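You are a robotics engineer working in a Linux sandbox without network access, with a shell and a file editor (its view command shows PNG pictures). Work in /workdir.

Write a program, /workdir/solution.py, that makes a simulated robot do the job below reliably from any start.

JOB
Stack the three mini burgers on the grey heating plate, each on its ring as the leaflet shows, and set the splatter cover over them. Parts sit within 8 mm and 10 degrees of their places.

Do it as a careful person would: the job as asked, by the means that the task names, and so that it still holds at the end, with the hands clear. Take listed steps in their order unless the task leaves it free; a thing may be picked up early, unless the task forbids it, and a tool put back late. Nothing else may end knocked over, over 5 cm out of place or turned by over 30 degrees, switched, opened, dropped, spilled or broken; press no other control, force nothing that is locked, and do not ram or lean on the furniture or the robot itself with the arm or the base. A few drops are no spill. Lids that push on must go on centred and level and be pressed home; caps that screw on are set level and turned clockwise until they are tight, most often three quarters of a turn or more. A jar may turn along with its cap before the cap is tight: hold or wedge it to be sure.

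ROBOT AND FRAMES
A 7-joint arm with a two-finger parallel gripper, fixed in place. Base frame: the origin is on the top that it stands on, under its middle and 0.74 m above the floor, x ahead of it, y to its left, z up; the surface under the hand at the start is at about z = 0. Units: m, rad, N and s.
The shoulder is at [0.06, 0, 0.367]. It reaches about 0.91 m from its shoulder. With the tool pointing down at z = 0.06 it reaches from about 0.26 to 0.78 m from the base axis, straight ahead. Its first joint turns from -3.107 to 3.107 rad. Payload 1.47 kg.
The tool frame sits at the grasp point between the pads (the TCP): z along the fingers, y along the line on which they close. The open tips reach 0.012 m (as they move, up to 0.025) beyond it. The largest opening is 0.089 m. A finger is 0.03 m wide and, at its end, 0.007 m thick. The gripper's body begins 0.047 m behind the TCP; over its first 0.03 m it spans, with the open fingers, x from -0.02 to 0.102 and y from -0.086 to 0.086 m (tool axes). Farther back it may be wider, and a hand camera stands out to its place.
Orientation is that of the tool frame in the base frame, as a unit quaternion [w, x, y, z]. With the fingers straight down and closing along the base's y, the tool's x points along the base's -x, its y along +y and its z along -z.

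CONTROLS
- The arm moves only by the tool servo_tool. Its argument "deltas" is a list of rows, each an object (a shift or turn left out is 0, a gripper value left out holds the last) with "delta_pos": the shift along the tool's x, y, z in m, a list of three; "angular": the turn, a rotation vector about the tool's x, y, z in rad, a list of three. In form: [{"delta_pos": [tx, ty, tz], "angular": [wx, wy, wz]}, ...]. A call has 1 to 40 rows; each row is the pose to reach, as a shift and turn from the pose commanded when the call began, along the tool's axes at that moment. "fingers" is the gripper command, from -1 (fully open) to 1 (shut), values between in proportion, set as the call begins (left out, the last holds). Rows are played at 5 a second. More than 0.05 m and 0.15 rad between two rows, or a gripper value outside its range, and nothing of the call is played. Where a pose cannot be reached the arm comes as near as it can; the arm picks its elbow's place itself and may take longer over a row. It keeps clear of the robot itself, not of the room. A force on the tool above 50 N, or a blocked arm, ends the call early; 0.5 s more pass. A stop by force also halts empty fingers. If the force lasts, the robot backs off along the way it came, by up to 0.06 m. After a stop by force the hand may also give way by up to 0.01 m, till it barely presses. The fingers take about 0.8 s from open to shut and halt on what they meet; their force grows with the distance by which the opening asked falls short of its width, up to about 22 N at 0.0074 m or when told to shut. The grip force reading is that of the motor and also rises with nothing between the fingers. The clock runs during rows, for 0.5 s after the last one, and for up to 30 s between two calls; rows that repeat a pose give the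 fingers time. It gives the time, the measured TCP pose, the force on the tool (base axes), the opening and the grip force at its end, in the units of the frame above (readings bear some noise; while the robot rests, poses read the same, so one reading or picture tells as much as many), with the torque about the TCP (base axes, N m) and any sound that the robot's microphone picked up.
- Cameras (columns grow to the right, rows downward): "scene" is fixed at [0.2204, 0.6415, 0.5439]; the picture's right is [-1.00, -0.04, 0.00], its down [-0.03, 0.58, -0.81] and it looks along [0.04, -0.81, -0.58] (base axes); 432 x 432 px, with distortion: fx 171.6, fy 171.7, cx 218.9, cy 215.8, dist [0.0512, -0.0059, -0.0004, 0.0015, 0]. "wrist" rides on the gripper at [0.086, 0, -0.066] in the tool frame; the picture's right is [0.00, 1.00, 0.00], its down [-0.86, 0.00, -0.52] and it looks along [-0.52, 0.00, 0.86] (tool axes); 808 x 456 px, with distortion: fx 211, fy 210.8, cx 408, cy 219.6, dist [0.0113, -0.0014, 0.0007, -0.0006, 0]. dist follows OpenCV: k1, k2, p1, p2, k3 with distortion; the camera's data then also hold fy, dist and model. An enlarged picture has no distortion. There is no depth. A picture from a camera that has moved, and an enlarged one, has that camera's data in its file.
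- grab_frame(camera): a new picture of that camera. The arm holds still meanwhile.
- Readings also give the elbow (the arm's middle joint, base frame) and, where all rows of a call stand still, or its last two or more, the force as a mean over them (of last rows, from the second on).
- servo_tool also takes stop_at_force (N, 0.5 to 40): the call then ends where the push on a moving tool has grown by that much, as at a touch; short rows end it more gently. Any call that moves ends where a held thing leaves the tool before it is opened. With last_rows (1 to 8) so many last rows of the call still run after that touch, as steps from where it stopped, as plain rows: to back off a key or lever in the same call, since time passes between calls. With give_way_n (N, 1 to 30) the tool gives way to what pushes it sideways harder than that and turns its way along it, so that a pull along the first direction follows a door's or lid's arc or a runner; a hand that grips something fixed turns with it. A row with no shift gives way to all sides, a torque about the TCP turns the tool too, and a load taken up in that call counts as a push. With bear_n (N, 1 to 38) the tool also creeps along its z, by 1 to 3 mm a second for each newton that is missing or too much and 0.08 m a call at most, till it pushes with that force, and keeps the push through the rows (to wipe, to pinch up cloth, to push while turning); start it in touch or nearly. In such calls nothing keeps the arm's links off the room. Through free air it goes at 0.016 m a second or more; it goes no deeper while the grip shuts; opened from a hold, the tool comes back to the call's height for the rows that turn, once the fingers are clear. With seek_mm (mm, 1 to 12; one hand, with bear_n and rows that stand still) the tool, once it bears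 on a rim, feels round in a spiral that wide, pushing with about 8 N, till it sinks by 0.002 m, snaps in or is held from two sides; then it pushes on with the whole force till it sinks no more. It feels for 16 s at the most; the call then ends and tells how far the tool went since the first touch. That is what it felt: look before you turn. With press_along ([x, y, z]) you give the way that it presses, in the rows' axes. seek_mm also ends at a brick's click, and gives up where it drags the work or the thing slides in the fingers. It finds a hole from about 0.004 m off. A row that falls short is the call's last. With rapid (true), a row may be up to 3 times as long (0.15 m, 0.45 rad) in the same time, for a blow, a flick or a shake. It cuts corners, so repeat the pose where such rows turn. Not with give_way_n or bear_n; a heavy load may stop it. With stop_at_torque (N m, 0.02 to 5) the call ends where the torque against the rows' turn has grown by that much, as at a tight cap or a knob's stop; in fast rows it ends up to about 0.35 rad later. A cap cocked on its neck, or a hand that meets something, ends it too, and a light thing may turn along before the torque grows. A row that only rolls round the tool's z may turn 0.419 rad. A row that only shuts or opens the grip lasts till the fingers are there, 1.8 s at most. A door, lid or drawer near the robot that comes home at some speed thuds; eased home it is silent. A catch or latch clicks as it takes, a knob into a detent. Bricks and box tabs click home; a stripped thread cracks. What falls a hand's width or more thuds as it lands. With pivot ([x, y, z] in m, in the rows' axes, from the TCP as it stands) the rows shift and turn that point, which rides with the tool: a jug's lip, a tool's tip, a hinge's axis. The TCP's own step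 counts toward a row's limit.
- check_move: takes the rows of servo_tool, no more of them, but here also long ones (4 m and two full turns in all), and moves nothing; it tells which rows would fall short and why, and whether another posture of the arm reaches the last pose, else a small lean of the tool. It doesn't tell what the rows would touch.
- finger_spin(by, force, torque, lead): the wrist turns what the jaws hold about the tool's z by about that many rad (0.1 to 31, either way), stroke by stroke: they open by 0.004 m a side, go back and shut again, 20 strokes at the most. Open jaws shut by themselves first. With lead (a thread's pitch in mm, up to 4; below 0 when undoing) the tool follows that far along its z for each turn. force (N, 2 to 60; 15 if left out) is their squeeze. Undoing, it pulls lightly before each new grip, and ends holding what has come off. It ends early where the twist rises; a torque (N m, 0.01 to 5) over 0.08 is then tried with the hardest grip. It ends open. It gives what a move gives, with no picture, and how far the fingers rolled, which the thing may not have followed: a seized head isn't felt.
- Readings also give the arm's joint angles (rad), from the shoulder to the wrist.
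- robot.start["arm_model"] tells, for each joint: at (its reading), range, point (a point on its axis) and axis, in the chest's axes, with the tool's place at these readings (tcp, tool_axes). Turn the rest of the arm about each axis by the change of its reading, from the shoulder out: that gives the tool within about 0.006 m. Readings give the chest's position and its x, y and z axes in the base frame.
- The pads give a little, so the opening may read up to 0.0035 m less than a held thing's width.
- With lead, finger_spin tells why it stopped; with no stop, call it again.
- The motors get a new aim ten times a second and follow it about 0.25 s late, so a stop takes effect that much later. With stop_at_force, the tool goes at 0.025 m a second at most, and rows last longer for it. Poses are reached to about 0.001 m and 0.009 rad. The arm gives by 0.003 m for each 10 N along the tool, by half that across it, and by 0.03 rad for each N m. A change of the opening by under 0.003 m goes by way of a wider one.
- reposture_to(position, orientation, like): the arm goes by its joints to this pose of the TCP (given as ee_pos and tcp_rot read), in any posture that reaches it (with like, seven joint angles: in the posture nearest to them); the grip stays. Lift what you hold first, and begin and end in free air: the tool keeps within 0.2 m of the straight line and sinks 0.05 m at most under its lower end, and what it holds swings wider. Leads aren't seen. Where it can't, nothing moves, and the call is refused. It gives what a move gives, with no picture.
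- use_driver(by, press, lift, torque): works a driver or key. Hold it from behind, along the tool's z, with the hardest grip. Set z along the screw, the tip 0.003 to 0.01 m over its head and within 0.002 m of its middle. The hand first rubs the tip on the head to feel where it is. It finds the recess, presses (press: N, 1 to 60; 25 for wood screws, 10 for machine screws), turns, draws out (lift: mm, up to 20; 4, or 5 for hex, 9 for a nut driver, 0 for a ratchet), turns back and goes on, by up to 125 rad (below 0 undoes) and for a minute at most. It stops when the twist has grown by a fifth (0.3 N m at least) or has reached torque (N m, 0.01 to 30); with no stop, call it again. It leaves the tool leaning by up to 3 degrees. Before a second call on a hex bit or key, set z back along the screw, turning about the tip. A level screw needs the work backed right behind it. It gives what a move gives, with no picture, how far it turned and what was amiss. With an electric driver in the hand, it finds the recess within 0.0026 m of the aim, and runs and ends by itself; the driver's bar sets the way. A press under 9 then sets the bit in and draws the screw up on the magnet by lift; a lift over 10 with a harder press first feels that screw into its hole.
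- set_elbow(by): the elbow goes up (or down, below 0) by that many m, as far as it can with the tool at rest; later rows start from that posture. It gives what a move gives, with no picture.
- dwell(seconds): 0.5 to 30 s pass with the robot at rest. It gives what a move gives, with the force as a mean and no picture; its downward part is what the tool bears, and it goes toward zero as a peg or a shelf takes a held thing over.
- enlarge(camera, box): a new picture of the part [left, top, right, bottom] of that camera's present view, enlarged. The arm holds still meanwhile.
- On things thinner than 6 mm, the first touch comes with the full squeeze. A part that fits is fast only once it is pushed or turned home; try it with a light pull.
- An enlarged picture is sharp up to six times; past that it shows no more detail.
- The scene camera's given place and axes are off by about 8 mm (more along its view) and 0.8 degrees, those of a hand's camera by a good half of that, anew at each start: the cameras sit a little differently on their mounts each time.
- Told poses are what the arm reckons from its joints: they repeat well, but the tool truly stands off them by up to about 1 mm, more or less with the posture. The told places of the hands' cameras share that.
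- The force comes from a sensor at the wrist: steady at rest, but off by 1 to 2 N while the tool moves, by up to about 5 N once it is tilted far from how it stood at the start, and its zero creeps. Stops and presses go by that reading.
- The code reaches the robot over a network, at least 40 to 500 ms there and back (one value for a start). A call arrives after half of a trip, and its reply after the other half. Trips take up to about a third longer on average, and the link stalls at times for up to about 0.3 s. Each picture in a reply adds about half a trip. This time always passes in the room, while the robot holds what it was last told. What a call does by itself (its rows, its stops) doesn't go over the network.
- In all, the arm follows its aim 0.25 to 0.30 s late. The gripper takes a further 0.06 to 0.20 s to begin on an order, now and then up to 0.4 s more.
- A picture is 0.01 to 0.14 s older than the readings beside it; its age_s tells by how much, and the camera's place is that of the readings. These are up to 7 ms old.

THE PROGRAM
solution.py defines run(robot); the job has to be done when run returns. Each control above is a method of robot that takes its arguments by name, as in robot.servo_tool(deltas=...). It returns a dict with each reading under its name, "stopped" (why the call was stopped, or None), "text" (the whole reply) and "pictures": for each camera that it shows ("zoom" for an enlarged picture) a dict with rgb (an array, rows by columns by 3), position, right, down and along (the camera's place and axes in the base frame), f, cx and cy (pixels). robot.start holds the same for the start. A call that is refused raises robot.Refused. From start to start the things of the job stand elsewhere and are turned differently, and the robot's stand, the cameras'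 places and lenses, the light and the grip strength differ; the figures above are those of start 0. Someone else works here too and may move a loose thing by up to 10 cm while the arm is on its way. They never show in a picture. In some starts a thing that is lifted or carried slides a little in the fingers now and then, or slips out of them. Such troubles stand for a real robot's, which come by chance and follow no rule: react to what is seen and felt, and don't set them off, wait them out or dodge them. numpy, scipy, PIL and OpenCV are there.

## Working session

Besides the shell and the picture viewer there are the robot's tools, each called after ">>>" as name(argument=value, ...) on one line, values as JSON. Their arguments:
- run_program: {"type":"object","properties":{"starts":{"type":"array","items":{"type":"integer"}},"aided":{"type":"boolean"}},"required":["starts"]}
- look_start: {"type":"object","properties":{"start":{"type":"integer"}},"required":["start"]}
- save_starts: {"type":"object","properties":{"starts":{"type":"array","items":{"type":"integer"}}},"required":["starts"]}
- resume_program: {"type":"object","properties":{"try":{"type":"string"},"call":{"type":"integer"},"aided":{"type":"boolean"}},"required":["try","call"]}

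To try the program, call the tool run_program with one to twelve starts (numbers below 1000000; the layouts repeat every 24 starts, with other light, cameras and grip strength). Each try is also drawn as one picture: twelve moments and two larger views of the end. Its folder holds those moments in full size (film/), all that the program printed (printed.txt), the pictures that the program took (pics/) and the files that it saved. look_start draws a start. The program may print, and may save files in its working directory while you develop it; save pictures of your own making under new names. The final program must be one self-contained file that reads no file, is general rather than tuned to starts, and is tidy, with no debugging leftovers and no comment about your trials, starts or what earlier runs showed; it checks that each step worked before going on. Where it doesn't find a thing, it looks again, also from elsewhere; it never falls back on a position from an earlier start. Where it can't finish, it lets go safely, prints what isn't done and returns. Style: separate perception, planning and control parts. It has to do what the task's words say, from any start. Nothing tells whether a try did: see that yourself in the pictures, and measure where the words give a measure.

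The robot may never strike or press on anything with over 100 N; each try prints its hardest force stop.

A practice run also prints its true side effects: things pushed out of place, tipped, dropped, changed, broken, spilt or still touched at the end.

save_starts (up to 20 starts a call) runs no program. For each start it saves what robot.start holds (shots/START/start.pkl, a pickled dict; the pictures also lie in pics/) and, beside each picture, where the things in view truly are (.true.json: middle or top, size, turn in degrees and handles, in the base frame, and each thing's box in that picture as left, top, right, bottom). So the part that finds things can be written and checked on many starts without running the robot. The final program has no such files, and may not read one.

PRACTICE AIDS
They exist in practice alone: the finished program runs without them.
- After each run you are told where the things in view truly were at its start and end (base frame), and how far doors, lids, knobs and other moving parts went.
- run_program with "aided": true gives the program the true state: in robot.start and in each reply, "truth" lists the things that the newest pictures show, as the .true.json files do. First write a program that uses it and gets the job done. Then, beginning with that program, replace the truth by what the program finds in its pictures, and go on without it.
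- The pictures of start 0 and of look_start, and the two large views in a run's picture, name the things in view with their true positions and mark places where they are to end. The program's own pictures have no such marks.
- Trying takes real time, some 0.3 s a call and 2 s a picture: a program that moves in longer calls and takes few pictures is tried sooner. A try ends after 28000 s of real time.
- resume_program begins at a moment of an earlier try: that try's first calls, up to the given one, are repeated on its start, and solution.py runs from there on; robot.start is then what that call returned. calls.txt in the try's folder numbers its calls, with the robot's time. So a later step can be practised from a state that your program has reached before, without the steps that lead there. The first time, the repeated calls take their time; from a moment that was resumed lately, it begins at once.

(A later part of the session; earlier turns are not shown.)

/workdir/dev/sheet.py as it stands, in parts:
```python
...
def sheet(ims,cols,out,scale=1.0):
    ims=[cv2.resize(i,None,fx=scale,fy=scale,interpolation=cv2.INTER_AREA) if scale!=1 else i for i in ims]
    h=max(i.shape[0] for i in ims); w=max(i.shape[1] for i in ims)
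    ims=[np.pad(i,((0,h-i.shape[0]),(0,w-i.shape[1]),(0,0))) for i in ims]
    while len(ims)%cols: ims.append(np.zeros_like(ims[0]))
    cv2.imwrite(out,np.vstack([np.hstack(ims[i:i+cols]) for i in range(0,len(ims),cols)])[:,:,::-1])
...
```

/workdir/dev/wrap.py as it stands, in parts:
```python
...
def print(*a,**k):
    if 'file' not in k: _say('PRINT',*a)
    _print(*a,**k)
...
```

```bash
cd /workdir && cat src/f_scene.py src/d_fit.py
```

```text
# =============================================================================
# Perception: the scene
# =============================================================================

ROUGH = (0.01, 0.01, 0.006, 0.12, 0.12, 0.3)        # spreads of a part's pose, as for FLAT
LEANING = (0.004, 0.004, 0.0007, 0.035, 0.035, 0.1)
ROCKING = (0.01, 0.01, 0.004, 0.3, 0.3, 0.0)
ANYWHERE = (0.01, 0.01, 0.02, 0.3, 0.3, 0.3)
IN_HAND = (0.003, 0.0007, 0.0015, 0.03, 0.08, 0.03)
AT_KNOB = (0.001, 0.001, 0.0005, 0.002, 0.002, 0.1)  # spreads of the cover's pose
HANGING = (0.002, 0.002, 0.003, 0.03, 0.015, 0.1)
FOUND = 0.45                                        # the least support of a fit that counts
MOST_OFFSET = 0.006                                 # of a part in a burger, from its ring's middle
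WALL_GAPS = (0.12, 0.01, 0.12)                      # beyond the table's one end, back and other end


class Scene:
    """What is known of the things on the table."""

    def __init__(self):
        self.stand = Thing(STAND, np.eye(4))
        self.plate = self.cover = self.leaflet = self.table = None
        self.walls = np.empty((0, 3))
        self.boards, self.loose = [], []
        self.stacks = [[] for _ in RECIPES]

    def things(self, but=None):
        known = [self.stand, self.plate, self.cover, self.leaflet, *self.boards, *self.loose,
                 *(part for stack in self.stacks for part in stack)]
        return [thing for thing in known if thing is not None and thing is not but]

    def screens(self):
        """The corners of the tall things that hide others."""
        return [transform(thing.pose, thing.kind.outline)
                for thing in (self.stand, self.leaflet) if thing is not None]

    def clearance(self, points, but=None, radii=0.0):
        """How near these points, or balls round them, come to the table, a wall or a thing."""
        walls = self.walls[:, :2] @ points[:, :2].T + self.walls[:, 2:]
        least = np.min(np.vstack([points[:, 2], walls]) - radii)
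        for thing in self.things(but):
            near = np.linalg.norm(points[:, :2] - thing.pose[:2, 3], axis=1) - radii
            if near.min() < thing.kind.extent + min(least, 0.03):
                least = min(least, np.min(thing.distance(points) - radii))
        return float(least)

    def ground(self, points, but=None, firm=False):
        """The height of whatever lies under these points; with firm, loose parts do not count."""
        skipped = [self.stand, self.leaflet] + (self.loose if firm else [])
        return np.max([thing.heights(points) for thing in self.things(but)
                       if thing not in skipped], axis=0)

    def next_place(self, ring):
        """The pose for the next part on a ring."""
        height = PLATE_FLOOR + sum(part.kind.height for part in self.stacks[ring])
        return self.plate.pose @ make_pose((RING_PLACES[ring], 0, height))

    def knows(self, part):
        """Whether a part that was sighted is one of those already known."""
        stacked = [each for stack in self.stacks for each in stack
                   if each.kind is part.kind and each.pose[2, 3] > part.pose[2, 3] - 0.008]
        return any(ground_distance(part.pose, other.pose) < 0.03 for other in self.loose + stacked)

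    def lies_on_plate(self, part):
        foot = transform(part.pose, circle(part.kind.width / 2 + 0.004))
        return bool(self.plate.heights(foot).any())

    def move_plate(self, pose):
        """Takes note of a new pose of the plate, with the burgers on it."""
        change = pose @ inverse(self.plate.pose)
        for thing in [self.plate] + [part for stack in self.stacks for part in stack]:
            thing.pose = change @ thing.pose


def open_table(scene, chart):
    """The cells of the table that are not under the robot's stand."""
    return chart.table() & (scene.stand.distance(CELLS) > 0)


def walls_round(table):
    """The walls that may stand behind the table and near its ends, as (a, b, c) of ax + by + c."""
    corners = cv2.boxPoints(cv2.minAreaRect(CELLS[table][:, :2].astype(np.float32)))
    inward = unit(corners.mean(0) - (corners + np.roll(corners, 1, axis=0)) / 2)
    edges = np.c_[inward, -(inward * corners).sum(1)]
    walls = np.roll(edges, -edges[:, 2].argmin(), axis=0)[1:]
    walls[:, 2] += WALL_GAPS
    return walls


def sight_plate(scene, views):
    """The plate's rough pose."""
    chart = Chart(views, PLATE_FLOOR, scene.screens())
    pose = find_slab(chart, PLATE, open_table(scene, chart))
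    if pose is None:
        raise Trouble("the heating plate is not in sight")
    return pose


def read_furniture(scene, views):
    """Finds the table, the boards, the leaflet and the cover."""
    scene.leaflet = None
    chart = Chart(views, 0.006, scene.screens())
    scene.table, scene.boards = open_table(scene, chart), []
    for kind in (BUN_BOARD, FILLING_BOARD):
        pose = find_slab(chart, kind, scene.table)
        if pose is None:
            raise Trouble(f"the {kind.name} is not in sight")
        if kind is FILLING_BOARD:
            pose = turn_to_rail(chart, pose, scene)
        pose = fit_outline(views, kind, pose, FLAT, 0.012, scene.screens()).pose
        scene.boards.append(Thing(kind, level_pose(*pose[:2, 3], 0, yaw_of(pose))))
    bare = scene.table & np.all([thing.distance(CELLS) > 0.01
                                 for thing in [scene.plate] + scene.boards], axis=0)
    pose = find_leaflet(Chart(views, 0.0, scene.screens()), bare)
    if pose is None:
        raise Trouble("the leaflet is not in sight")
    # A pale part beside the leaflet makes its foot seem longer, so it is tried along that line.
    fits = [fit_outline(views, PAGE, pose @ make_pose((shift, 0, 0)), FLAT, 0.012, scene.screens())
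            for shift in np.linspace(-0.1, 0.1, 11)]
    scene.leaflet = Thing(LEAFLET, max(fits, key=lambda fit: fit.support).pose)
    scene.walls = walls_round(scene.table)


def turn_to_rail(chart, pose, scene):
    """The filling board's pose, turned by quarters till its rail lies under the cheddar."""
    cheese = CELLS[(chart.share(CHEDDAR.colour) > 0.5) & scene.table]

    def on_rail(pose):
        local = transform(inverse(pose), cheese)[:, :2] - (0, RAIL_PLACE)
        return (plan_distance(local, 0.26, CHEDDAR.width) < 0).sum()

    return max((turned(pose, quarter * np.pi / 2) for quarter in range(4)), key=on_rail)


def read_cover(scene, views):
    pose = find_cover(views, scene.table, scene.screens())
    if pose is None:
        raise Trouble("the splatter cover is not in sight")
    scene.cover = Thing(COVER, pose)


def sight_parts(scene, views, z=0.018):
    """The parts that these views show, but for those in the burgers, best first."""
    parts = []
    for score, kind, pose in find_parts(Chart(views, z, scene.screens()), scene.table):
        stacked = any(stack[-1].kind is kind and ground_distance(stack[-1].pose, pose) < 0.045
                      for stack in scene.stacks if stack)
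        if score > 0.3 and not stacked:
            parts.append(Thing(kind, shifted(pose, (0, 0, z - kind.height * 0.7))))
    return parts


def read_parts(scene, views):
    """Lists the loose parts. Tells whether all that the burgers still need are among them."""
    def lacking():
        return needed - Counter(part.kind.upright or part.kind for part in scene.loose)

    needed = Counter(kind for recipe, stack in zip(RECIPES, scene.stacks)
                     for kind in recipe[len(stack):])
    scene.loose = []
    # Gloss may hide a part's colour in most views, so each view is searched by itself as well.
    searches = [(views, z) for z in (0.018, 0.045, 0.075)] + [([view], 0.012) for view in views]
    for searched, z in searches:
        for part in sight_parts(scene, searched, z) if lacking() else ():
            # A base that lies upside down has the colour of a top.
            sought = part.kind in lacking() or part.kind is TOP and BASE in lacking()
            if sought and not scene.knows(part) \
                    and refit(scene, part, best_views(scene, views, part)) \
                    and not scene.knows(part):
                scene.loose.append(part)
    return not lacking()


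def follow_parts(scene, view):
    """Takes note of loose parts that a view shows at a new place."""
    for seen in sight_parts(scene, [view]):
        alike = sorted((part for part in scene.loose if part.kind.colour == seen.kind.colour),
                       key=lambda part: ground_distance(part.pose, seen.pose))
        if not alike or ground_distance(seen.pose, view.tool) > 0.25 \
                or ground_distance(alike[0].pose, seen.pose) < 0.008:
            continue
        if not refit(scene, seen, [view], but=alike[0], least=0.65):
            continue
        for part in alike:
            distance = ground_distance(part.pose, seen.pose)
            if distance < 0.02 or distance < 0.2 and is_gone(scene, part, view):
                part.kind, part.pose = seen.kind, seen.pose
                break


def is_gone(scene, part, view):
    """Whether a view shows a part's place without the part's colours."""
    points = transform(part.pose, circle(0.019, part.kind.height * 0.8))
    pixels = view.project(points)[0][None]
    shown = view.shows(pixels, screens=scene.screens())
    shares = view.shares_of(view.colours_at(pixels))
    return shown.mean() > 0.3 and share_of(shares, part.kind.colour)[shown].mean() < 0.3


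def has_moved(scene, goal, view, load):
    """Whether a view past a load shows that the burger or the plate under a goal has moved."""
    if not scene.plate.heights(goal[None, :3, 3])[0]:
        return False
    below, place, limit, screens = scene.plate, scene.plate.pose, 0.012, scene.screens()
    if load.thing.kind is not COVER:
        screens.append(transform(view.tool @ load.pose, body_points(load.thing.kind)))
        for stack in filter(None, scene.stacks):
            if ground_distance(stack[-1].pose, goal) < 0.02:
                below, place, limit = stack[-1], goal, MOST_OFFSET
    fit = fit_outline([view], below.kind, below.pose, FLAT, 0.008, screens)
    shift, turn = ground_distance(fit.pose, place), difference(fit.pose, below.pose)[1]
    return fit.sight > 0.3 and (fit.support < 0.3 or shift > limit or turn > 0.15)


def best_views(scene, views, thing, count=3):
    """The views that show a thing whole and from nearest above."""
    def quality(view):
        rim = view.project(transform(thing.pose, circle(0.03, 0.01)))[0]
        ray = view.pose[:3, 3] - thing.pose[:3, 3]
        return view.shows(rim[None], screens=scene.screens()).mean() ** 4 * ray[2] / (ray @ ray)

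    return sorted(views, key=quality, reverse=True)[:count]


def rest_poses(scene, kind, pose, but):
    """The ways in which a part near this pose can rest on what lies under it."""
    radius = kind.width / 2
    foot = np.vstack([circle(radius), circle(radius * 0.7, 0, 32), circle(radius * 0.3, 0, 12)])
    steps = np.linspace(-0.5, 0.5, 41)
    slopes = lattice(steps, steps, [0])
    shifts = np.vstack([np.zeros(3), circle(0.003, count=6), circle(0.006, count=8)])
    middle = transform(pose, (0, 0, kind.height / 2))
    spots, rests = middle + shifts[:, None] + foot, []
    for heights in np.vstack([scene.ground(spots, but, firm) for firm in (True, False)]):
        levels = (heights - slopes @ foot.T).max(1)
        best = (levels + 0.002 * np.linalg.norm(slopes, axis=1)).argmin()
        if all(abs(levels[best] - z) > 0.002 or np.linalg.norm(slopes[best] - slope) > 0.08
               for z, slope in rests):
            rests.append((levels[best], slopes[best]))
    poses = []
    for z, slope in rests:
        tilt = make_pose(turn=np.cross(slope, (0, 0, 1)))
        foot_middle = middle - tilt[:3, 2] * kind.height / 2
        poses.append(shifted(turned(tilt, yaw_of(pose)), (*foot_middle[:2], z)))
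    return poses


def shows_underside(views, pose):
    """Whether a bun shows a plain yellowish face instead of its seeded, reddish glaze."""
    points = transform(pose, lathe(*[(radius, 0.02) for radius in (0.004, 0.008, 0.012)]))
    votes = []
    for view in views:
        pixels = view.project(points)[0][None]
        hues = view.tones_of(view.colours_at(pixels))[view.shows(pixels)][:, 0]
        if len(hues) > 40 and unit(view.pose[:3, 3] - points[0])[2] > 0.5:
            low, middle, high = np.percentile(hues, (25, 50, 75))
            votes.append(0.24 < middle < 0.39 and high - low < 0.03)
    return any(votes) and np.mean(votes) >= 0.5


def refit(scene, part, views, but=None, least=FOUND):
    """Corrects a part's pose by up to about a centimetre. Tells whether the part is there."""
    def fit(kind, guess, spread, reach):
        return fit_outline(views, kind, guess, spread, reach, scene.screens())

    def fits_at_rest(kind, near):
        if kind is not UPTURNED_TOP:
            return [fit(kind, pose, LEANING if tilt_of(pose) > 0.01 else FLAT, 0.005)
                    for pose in rest_poses(scene, kind, near, but or part)]
        middle = transform(near, [(0, 0, kind.pivot)])
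        level = level_pose(*middle[0, :2], scene.ground(middle, but or part)[0])
        lowest = scene.ground(middle, but or part, firm=True)[0] - 0.005
        fits = [fit(kind, guess, ROCKING, 0.012) for guess in (level, near)]
        return [each for each in fits if transform(each.pose, kind.outline)[:, 2].min() > lowest]

    turns = np.radians((0, 30, 60) if part.kind.square else (0,))
    rough = min((fit(part.kind, turned(part.pose, turn), ROUGH, 0.012) for turn in turns),
                key=lambda each: each.cost).pose
    kinds = [part.kind]
    if part.kind.colour == TOP.colour:
        kinds = [UPTURNED_TOP, UPTURNED_BASE] if shows_underside(views, rough) else [TOP]
    kind, best = min(((kind, each) for kind in kinds for each in fits_at_rest(kind, rough)),
                     key=lambda pair: pair[1].cost)
    if best.support < least:    # The rough fit may have drifted along the line of sight.
        best = min([best] + fits_at_rest(kind, part.pose), key=lambda each: each.cost)
    if len(views) > 1 and best.support < 0.7:
        free = fit(kind, rough, ANYWHERE, 0.008)
        if free.support > max(0.7, best.support + 0.2):
            best = free
    if best.support < least or best.sight < 0.2:
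        return False
    part.kind, part.pose = kind, best.pose
    return True


def fit_turned(views, kind, guess, spread, screens=()):
    """The best fit of a thing that may be turned some degrees from a guess."""
    return min((fit_outline(views, kind, turned(guess, turn), spread, 0.008, screens)
                for turn in ((0,) if kind.round else (0, -0.07, 0.07))), key=lambda fit: fit.cost)


def locate_held(view, kind, in_hand):
    """The pose of a held thing in the tool frame, corrected if the view shows it well."""
    # The spreads are meant along the tool's axes, so a part's frame is turned to match them.
    if kind is not COVER:
        turn = yaw_of(inverse(in_hand))
        in_hand = turned(in_hand, turn - wrap(turn, np.pi / 2) * kind.square)
    fit = fit_turned([view], kind, view.tool @ in_hand, HANGING if kind is COVER else IN_HAND)
    return inverse(view.tool) @ fit.pose if fit.support > FOUND else in_hand


def locate_cover(scene, views, guess):
    """The standing cover's pose, or None. Its knob tells its place, its outline its turn."""
    knob = fit_outline(views, KNOB, guess @ TO_KNOB, FLAT, 0.008, scene.screens())
    if knob.support < FOUND:
        return None
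    fit = fit_turned(views, COVER, knob.pose @ inverse(TO_KNOB), AT_KNOB, scene.screens())
    return fit.pose if fit.support > 0.3 else None


# =============================================================================
# Perception: fitting outlines
# =============================================================================

STRIDE = 0.5        # pixels between the samples on a search line
FINGER_SHADOW = 0.007
TONE_STEPS = (0.04, 0.06, 0.15)


@dataclass
class Edges:
    """Points on a model, and where a view shows them along their search lines."""
    view: View
    points: np.ndarray
    pixels: np.ndarray
    normals: np.ndarray
    noise: np.ndarray
    sought: int

    def errors(self, pose):
        seen = self.view.project(transform(pose, self.points))[0]
        return ((seen - self.pixels) * self.normals).sum(1) / self.noise


@dataclass
class Fit:
    pose: np.ndarray
    support: float      # the share of the outline in sight that lies on a fitting edge
    sight: float        # the share of the outline that is in sight
    cost: float


def silhouette(view, kind, pose, count):
    """Evenly spread points on the outline that a view has of a thing, and their outward normals."""
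    pixels, depth = view.project(transform(pose, kind.outline))
    ahead = np.flatnonzero(depth > 0.02)
    if len(ahead) < 4:
        return np.empty((0, 3)), np.empty((0, 2))
    loop = ahead[cv2.convexHull(pixels[ahead].astype(np.float32), returnPoints=False).ravel()]
    corners = kind.outline[np.r_[loop, loop[0]]]
    sides = np.diff(pixels[np.r_[loop, loop[0]]], axis=0)
    ends = np.r_[0, np.cumsum(np.linalg.norm(np.diff(corners, axis=0), axis=1))]
    along = (np.arange(count) + 0.5) / count * ends[-1]
    points = np.stack([np.interp(along, ends, axis) for axis in corners.T], -1)
    sides = sides[np.searchsorted(ends, along) - 1]
    return points, sides[:, ::-1] * (1, -1) / np.linalg.norm(sides, axis=1)[:, None]


def line_colours(view, pixels, normals, offsets):
    """The colours along the search lines, each the mean of three lines side by side."""
    lines = pixels[:, None] + offsets[:, None] * normals[:, None]
    across = (normals[:, ::-1] * (1, -1))[:, None]
    return sum(view.colours_at(lines + step * across) for step in (-1, 0, 1)) / 3


def common_shift(scores, offsets, normals, reach):
    """How far each line's edge lies out under the one shift of the picture that scores best."""
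    steps = np.linspace(-reach, reach, 21)
    shifts = lattice(steps, steps, [0])[:, :2]
    outs = shifts[np.linalg.norm(shifts, axis=1) <= reach] @ normals.T
    columns = np.rint((outs - offsets[0]) / STRIDE).astype(int)
    return outs[scores[np.arange(len(normals)), columns].sum(1).argmax()]


def in_sight(view, kind, points, screens):
    """Which points on a thing's outline a view shows well."""
    if not len(points):
        return np.zeros(0, bool)
    x, y, z = np.abs(transform(inverse(view.tool), points)).T
    gripped = max(y.max(), z.max()) < kind.width / 2 + 0.02 and view.opening < kind.width + 0.004
    clear = view.shows(view.project(points)[0][None], not gripped, screens)[0]
    if gripped:     # The fingers darken what lies next to them.
        clear &= (y < view.opening / 2 - FINGER_SHADOW) | (x > 0.023)
    return clear


def find_edges(view, kind, pose, reach, count, screens):
    """Searches across a thing's expected outline for where its colours end."""
    points, normals = silhouette(view, kind, pose, count)
    clear = in_sight(view, kind, transform(pose, points), screens)
    points, normals = points[clear], normals[clear]
    pixels, depth = view.project(transform(pose, points))
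    if len(points) < 6:
        return Edges(view, points[:0], pixels[:0], normals[:0], depth[:0], 0)
    scale = view.focus[0] / np.median(depth)
    reach, band = max(2.0, reach * scale), int(max(2.5, 0.003 * scale) / STRIDE)
    half = int(reach / STRIDE) + band + 3
    offsets = np.arange(-half, half + 1) * STRIDE
    colours = line_colours(view, pixels, normals, offsets)
    tones = view.tones_of(colours)
    shares, aside = cv2.blur(colour_shares(tones), (band, 1)), band // 2 + 2
    inside, outside = (np.roll(share_of(shares, kind.colour), way, 1) for way in (aside, -aside))
    possible = inside + 0.75 * np.roll(share_of(shares, *kind.akin), aside, 1)
    contrast = np.linalg.norm((np.roll(tones, 2, 1) - np.roll(tones, -2, 1)) / TONE_STEPS, axis=2)
    scores = np.clip(inside - outside + possible * contrast / (contrast + 2), 0, None)
    scores[:, np.abs(offsets) > reach] = 0
    expected = common_shift(scores, offsets, normals, reach)
    best = (scores / (1 + ((offsets - expected[:, None]) / (0.6 * reach)) ** 2)).argmax(1)
    found = offsets[best]
    change = np.linalg.norm(np.gradient(colours, axis=1), axis=2)
    for _ in range(3):
        weights = (change * np.exp(-((offsets - found[:, None]) / 2.0) ** 2)) ** 2 + 1e-9
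        found = weights @ offsets / weights.sum(1)
    good = scores[np.arange(len(best)), best] > 0.4
    noise = 0.3 + 0.0003 * view.focus[0] / depth
    return Edges(view, points[good], (pixels + found[:, None] * normals)[good], normals[good],
                 noise[good], len(points))


def soften(errors):
    """Residuals that give far outliers little say, and a row of like edges less than its count."""
    return 0.5 * np.arcsinh(errors)


def fit_outline(views, kind, guess, spread, reach=0.008, screens=()):
    """The pose near a guess at which a thing's outline fits the views best.

    spread tells how far the guess may be off, along its own axes and about its pivot.
    """
    count = 64 if kind.extent < 0.05 else 160
    spread, step = np.array(spread) * (1, 1, 1, 1, 1, not kind.round), np.zeros(6)
    pivot = make_pose((0, 0, kind.pivot))

    def pose_at(step):
        return guess @ pivot @ make_pose(*np.split(step * spread, 2)) @ inverse(pivot)

    def errors(step):
        pose = pose_at(step)
        return np.concatenate([each.errors(pose) for each in edges])

    for narrowing in (1, 0.6, 0.3):
        pose, narrowed = pose_at(step), max(0.002, reach * narrowing)
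        edges = [find_edges(view, kind, pose, narrowed, count, screens) for view in views]
        step = least_squares(lambda step: np.r_[soften(errors(step)), step], step,
                             method="lm", xtol=1e-3, ftol=1e-3).x
    left = errors(step)
    sought = max(1, sum(each.sought for each in edges))
    misfit = np.minimum(left ** 2, 6).sum() + 6 * (sought - len(left))
    return Fit(pose_at(step), float((np.abs(left) < 2).sum() / sought), sought / count / len(views),
               float(misfit / sought * 20 + step @ step))


def find_rings(view, plate, reach):
    """Searches across the plate's rings for their pale lines."""
    unit = np.tile(circle(1.0), (len(RING_PLACES), 1))
    points = unit * RING_RADIUS + np.repeat(RING_PLACES, len(unit) // 3)[:, None] * (1, 0, 0)
    points[:, 2] = PLATE_FLOOR
    pixels = view.project(transform(plate, points))[0]
    outward = view.project(transform(plate, points + reach * unit))[0] - pixels
    tangents = view.project(transform(plate, points + 1e-4 * np.cross(unit, (0, 0, 1))))[0] - pixels
    normals = tangents[:, ::-1] * (1, -1) / (np.linalg.norm(tangents, axis=1)[:, None] + 1e-9)
    offsets = np.linspace(-1, 1, 41)
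    colours = view.colours_at(pixels[:, None] + offsets[:, None] * outward[:, None])
    light = colours.mean(2)
    ground, peak = np.maximum(light[:, 0], light[:, -1]), light.max(1)
    weights = np.clip(light - (ground + peak)[:, None] / 2, 1e-9, None)
    found = pixels + (weights @ offsets / weights.sum(1))[:, None] * outward
    on_plate = share_of(view.shares_of(colours[:, [0, -1]]), PLATE.colour).min(1) > 0.3
    clear = view.shows(pixels[None])[0]
    good = clear & on_plate & (peak > 1.25 * ground)
    return Edges(view, points[good], found[good], normals[good], np.full(good.sum(), 0.25),
                 int(clear.sum()))


def fit_plate(views, guess, calibrate):
    """The plate's pose from its rings and outline; with calibrate, also the camera's true mount."""
    camera = views[0].camera
    spread = np.array([0.02, 0.02, 0.1] + ([0.005] * 3 + [0.008] * 3 if calibrate else []))
    step = np.zeros(len(spread))

    def apply(step):
        x, y, yaw, *mount = step * spread
        if calibrate:
            camera.mount = make_pose(mount[:3], mount[3:])
        return guess @ level_pose(x, y, 0, yaw)

    def residuals(step):
        pose = apply(step)
        return np.concatenate([soften(each.errors(pose)) for each in rings]
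                              + [0.4 * soften(each.errors(pose)) for each in outlines] + [step])

    for reach in (0.02, 0.012, 0.008, 0.005, 0.004, 0.003):
        pose = apply(step)
        rings = [find_rings(view, pose, reach) for view in views if reach < 0.01]
        outlines = [find_edges(view, PLATE, pose, reach, 160, ()) for view in views]
        step = least_squares(residuals, step, method="lm", xtol=1e-4, ftol=1e-4).x
    pose = apply(step)
    left = np.concatenate([each.errors(pose) for each in outlines])
    sought = max(1, sum(each.sought for each in outlines))
    return Fit(pose, float((np.abs(left) < 3).sum() / sought), sought / 160 / len(views), 0.0)


def read_dots(views, plate):
    """The plate's pose with x running from the ring with one dot to the ring with three."""
    def lightness(end, side):
        dots = lattice(end * RING_PLACES[-1] + np.array([-DOT_PITCH, DOT_PITCH]),
                       [side * DOT_SIDE], [PLATE.height])
        values = []
        for view in views:
            pixels = view.project(transform(plate, dots))[0][None]
            tones = view.tones_of(view.colours_at(pixels))[view.shows(pixels)]
            values += list(share_of(colour_shares(tones), "white") * (tones[:, 2] > -0.4))
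        return np.mean(values) if values else 0.0

    ahead, behind = (max(lightness(end, side) for side in (-1, 1)) for end in (1, -1))
    if abs(ahead - behind) < 0.25:
        raise Trouble("the plate's dots cannot be read")
    return plate if ahead > behind else turned(plate, np.pi)
```

```bash
cd /workdir && ls runs/043_start443; ls runs/043_start443/pics/*.png | xargs -n1 basename | tr '\n' ' '; echo; cat dev/build.py; cat dev/load.py; cat dev/sheet.py; cat runs/043_start443/pics/455_wrist.json | head -c 900
```

```text
calls.txt
film
film.png
pics
printed.txt
solution.py
000_scene.png 000_wrist.png 005_wrist.png 007_wrist.png 009_wrist.png 012_wrist.png 014_wrist.png 018_wrist.png 020_wrist.png 023_wrist.png 025_wrist.png 028_wrist.png 031_wrist.png 040_wrist.png 046_wrist.png 048_wrist.png 052_wrist.png 055_wrist.png 064_wrist.png 070_wrist.png 073_wrist.png 077_wrist.png 080_wrist.png 096_wrist.png 100_wrist.png 114_wrist.png 120_wrist.png 122_wrist.png 125_wrist.png 129_wrist.png 140_wrist.png 146_wrist.png 148_wrist.png 151_wrist.png 155_wrist.png 166_wrist.png 171_wrist.png 174_wrist.png 177_wrist.png 180_wrist.png 188_wrist.png 193_wrist.png 195_wrist.png 199_wrist.png 202_wrist.png 210_wrist.png 215_wrist.png 217_wrist.png 221_wrist.png 224_wrist.png 233_wrist.png 238_wrist.png 240_wrist.png 242_wrist.png 246_wrist.png 255_wrist.png 261_wrist.png 263_wrist.png 266_wrist.png 269_wrist.png 277_wrist.png 282_wrist.png 284_wrist.png 286_wrist.png 290_wrist.png 299_wrist.png 304_wrist.png 307_wrist.png 309_wrist.png 312_wrist.png 320_wrist.png 325_wrist.png 327_wrist.png 329_wrist.png 332_wrist.png 340_wrist.png 345_wrist.png 347_wrist.png 350_wrist.png 353_wrist.png 368_wrist.png 373_wrist.png 375_wrist.png 377_wrist.png 381_wrist.png 389_wrist.png 394_wrist.png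 396_wrist.png 398_wrist.png 402_wrist.png 410_wrist.png 415_wrist.png 417_wrist.png 419_wrist.png 422_wrist.png 439_wrist.png 441_wrist.png 443_wrist.png 445_wrist.png 449_wrist.png 451_wrist.png 453_wrist.png 455_wrist.png 
import glob,sys
s=''.join(open(f).read() for f in sorted(glob.glob('/workdir/src/*.py')))
if 'final' not in sys.argv: s+=open('/workdir/dev/wrap.py').read()
for a in sys.argv[1:]:
    if a!='final': s+=open('/workdir/dev/%s.py'%a).read()
open('/workdir/solution.py','w').write(s); compile(s,'solution.py','exec'); print(len(s.splitlines()),'lines')
"""exec all of src/*.py into one namespace; helpers for logs"""
import sys,glob,pickle,json,os,time
sys.path.insert(0,'/workdir/dev')
for _f in sorted(glob.glob('/workdir/src/*.py')): exec(compile(open(_f).read(),_f,'exec'))
from sheet import sheet
np.set_printoptions(precision=4,suppress=True,linewidth=170)
def qpose(p,q):
    T=np.eye(4); T[:3,:3]=Rotation.from_quat([q[1],q[2],q[3],q[0]]).as_matrix(); T[:3,3]=p; return T
NAMES={'mini bun base':BASE,'mini bun top':TOP,'mini patty':PATTY,'chicken fillet':CHICKEN,'onion ring':ONION,'tomato slice':TOMATO,'cheddar square':CHEDDAR,'heating plate':PLATE,'splatter cover':COVER,'bun board':BUN_BOARD,'fillings board':FILLING_BOARD,'leaflet':LEAFLET}
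def true_thing(t):
    k=NAMES.get(t['name'])
    if k is None: return None
    c=t['centre']; z=c[2]-k.height/2 if k in PARTS else (0 if c[2]-t['size'][2]/2<0.002 else c[2]-t['size'][2]/2)
    if k in PARTS and t['tilt']==0:
        for s in (0,.006,.01,.018): 
            if abs(z-s)<.0008: z=s
    T=level_pose(c[0],c[1],z,np.radians(t['yaw']))
    if k is LEAFLET: T=T@make_pose((0,-0.096,0))
    th=Thing(k,T); th.tilt=t['tilt']; th.centre=np.array(c); return th
def old_log(d):
    for p,m,ref in pickle.load(open('/workdir/dev/ds.pkl','rb')):
        if d in p:
            L=pickle.load(open('/workdir/'+p,'rb')); cam=Camera(); cam.mount=make_pose(m[:3],m[3:]); V=[]
            for q in L:
                v=View(cam,q,qpose(q['ee'],q['rot']),q['width']); v.tag=q['tag']; v.truth=[x for x in map(true_thing,q['truth'] or []) if x]; V.append(v)
            cam.balance([v for v in V if v.tag=='survey']); return V
OLD=['009_start0/','009_start7/','009_start10/','009_start20/','009_start22/','006_start0/','008_start0/']
def u8(v,gain=1.0): return np.clip(v.rgb*gain,0,255).astype(np.uint8)
def crop(v,centre,half=0.045,size=260,draw=(),dots=(),gain=1.2):
    c,d=v.project(np.array([centre])); c=c[0]; h=half*v.focus[0]/d[0]; s=size/2/h
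    im=cv2.warpAffine(u8(v,gain),np.array([[s,0,size/2-s*c[0]],[0,s,size/2-s*c[1]]]),(size,size),flags=cv2.INTER_CUBIC)
    for P,col in draw:
        uv=((v.project(P)[0]-c)*s+size/2); cv2.polylines(im,[cv2.convexHull(np.clip(uv*8,-1e6,1e6).astype(np.int32))],True,col,1,cv2.LINE_AA,3)
    for uv,col in dots:
        for p in (uv-c)*s+size/2: cv2.circle(im,(int(p[0]),int(p[1])),1,col,-1)
    return im
import re
def replay(run,mount=None):
    """list of (control,args,reply); views dict by call number"""
    d=sorted(glob.glob('/workdir/runs/%s*'%run))[0] if not run.startswith('/') else run
    L=pickle.load(open(d+'/replay.pkl','rb')); cam=Camera()
    if mount is None:
        m=re.search(r'mount \[(.*?)\] \[(.*?)\]',open(d+'/dev.txt').read())
        if m: cam.mount=make_pose([float(x) for x in m[1].split()],[float(x) for x in m[2].split()])
    else: cam.mount=mount
    class Lazy(dict):
        def __missing__(s,i):
            rep=L[i][2]; p=dict(rep['pictures']['wrist']); p['rgb']=cv2.imdecode(p['rgb'],1)
            st=next(L[j][2] for j in range(i,-1,-1) if isinstance(L[j][2],dict) and 'ee_pos' in L[j][2])
            v=View(cam,p,qpose(st['ee_pos'],st['tcp_rot']),st['width']); v.n=i; v.state=st
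            v.truth=[x for x in map(true_thing,rep.get('truth') or []) if x]; s[i]=v; return v
    V=Lazy(); V.ids=[i for i,(n,k,r) in enumerate(L) if n=='grab_frame']; V.cam=cam
    cam.balance([V[i] for i in V.ids[:5]]); cam.calibrated=True
    return L,V
import pickle,cv2,numpy as np,sys,glob
def sheet(ims,cols,out,scale=1.0):
    ims=[cv2.resize(i,None,fx=scale,fy=scale,interpolation=cv2.INTER_AREA) if scale!=1 else i for i in ims]
    h=max(i.shape[0] for i in ims); w=max(i.shape[1] for i in ims)
    ims=[np.pad(i,((0,h-i.shape[0]),(0,w-i.shape[1]),(0,0))) for i in ims]
    while len(ims)%cols: ims.append(np.zeros_like(ims[0]))
    cv2.imwrite(out,np.vstack([np.hstack(ims[i:i+cols]) for i in range(0,len(ims),cols)])[:,:,::-1])
def last(): return sorted(glob.glob('/workdir/runs/*'))[-1]
{"position": [0.3023, -0.1868, 0.1497], "right": [-0.9947, 0.0348, -0.0966], "down": [-0.0824, 0.2887, 0.9538], "along": [0.0611, 0.9568, -0.2844], "f": 211.0, "cx": 408.0, "cy": 219.6, "fy": 210.8, "dist": [0.0113, -0.0014, 0.0007, -0.0006, 0], "model": "radial", "age_s": 0.042}
```

View /workdir/runs/043_start434/pics/451_wrist.png

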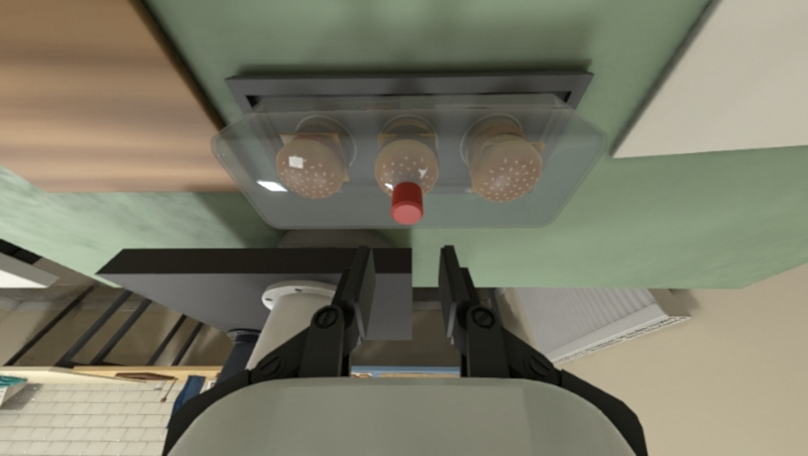

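```bash
cd /workdir && python - <<'E'
import sys; sys.path.insert(0,'dev')
from sheet import sheet
import cv2,json
ims=[]
for n in (417,419,422,439,441,443,445,449,451,453,455):
    im=cv2.imread(f'runs/043_start443/pics/{n:03d}_wrist.png')[:,:,::-1].copy()
    cv2.putText(im,str(n),(5,30),0,1,(255,0,0),2); ims.append(im[:380,100:708])
    j=json.load(open(f'runs/043_start443/pics/{n:03d}_wrist.json')); print(n,j['position'],j['along'])
sheet(ims,3,'dev/a.png',0.9)
E
tail -50 runs/043_start443/calls.txt | tr '\n' ';'
```

```text
417 [0.4148, 0.1883, 0.2999] [-0.2127, -0.1122, -0.9706]
419 [0.1312, 0.6569, 0.1913] [0.0035, -0.5156, -0.8567]
422 [0.0708, 0.6563, 0.1312] [-0.0048, -0.5179, -0.8555]
439 [0.4435, -0.0495, 0.2443] [-0.51, -0.0192, -0.86]
441 [0.3829, -0.0584, 0.267] [0.1319, 0.0661, -0.9891]
443 [0.4509, -0.0498, 0.2435] [-0.5157, -0.0549, -0.855]
445 [0.4309, -0.0726, 0.2653] [-0.0169, 0.1858, -0.9825]
449 [0.3602, -0.014, 0.2185] [0.0813, 0.1262, -0.9887]
451 [0.4194, -0.0871, 0.2618] [-0.047, 0.1828, -0.982]
453 [0.4576, -0.0528, 0.2439] [-0.5121, -0.0607, -0.8568]
455 [0.3023, -0.1868, 0.1497] [0.0611, 0.9568, -0.2844]
363 540.2 s servo_tool;364 541.3 s dwell;365 542.5 s servo_tool;366 543.7 s reposture_to;367 545.7 s reposture_to;368 545.8 s grab_frame;369 546.9 s servo_tool;370 549.7 s servo_tool;371 550.9 s servo_tool;372 551.9 s servo_tool;373 552.0 s grab_frame;374 553.9 s servo_tool;375 554.0 s grab_frame;376 557.2 s reposture_to;377 557.3 s grab_frame;378 559.2 s servo_tool;379 560.8 s servo_tool;380 560.9 s grab_frame;381 562.0 s servo_tool;382 565.4 s servo_tool;383 566.8 s servo_tool;384 567.9 s dwell;385 569.0 s servo_tool;386 570.3 s reposture_to;387 572.4 s reposture_to;388 574.3 s reposture_to;389 575.3 s dwell;390 576.4 s dwell;391 577.5 s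 dwell;392 578.6 s dwell;393 579.7 s dwell;394 580.9 s servo_tool;395 582.4 s servo_tool;396 582.5 s grab_frame;397 586.9 s reposture_to;398 586.9 s grab_frame;399 590.9 s reposture_to;400 591.0 s grab_frame;401 594.9 s reposture_to;402 595.0 s grab_frame;403 596.1 s servo_tool;404 597.7 s servo_tool;405 597.8 s grab_frame;406 599.8 s servo_tool;407 599.9 s grab_frame;408 603.5 s reposture_to;409 603.6 s grab_frame;410 608.5 s servo_tool;411 608.6 s grab_frame;412 610.7 s reposture_to;
```

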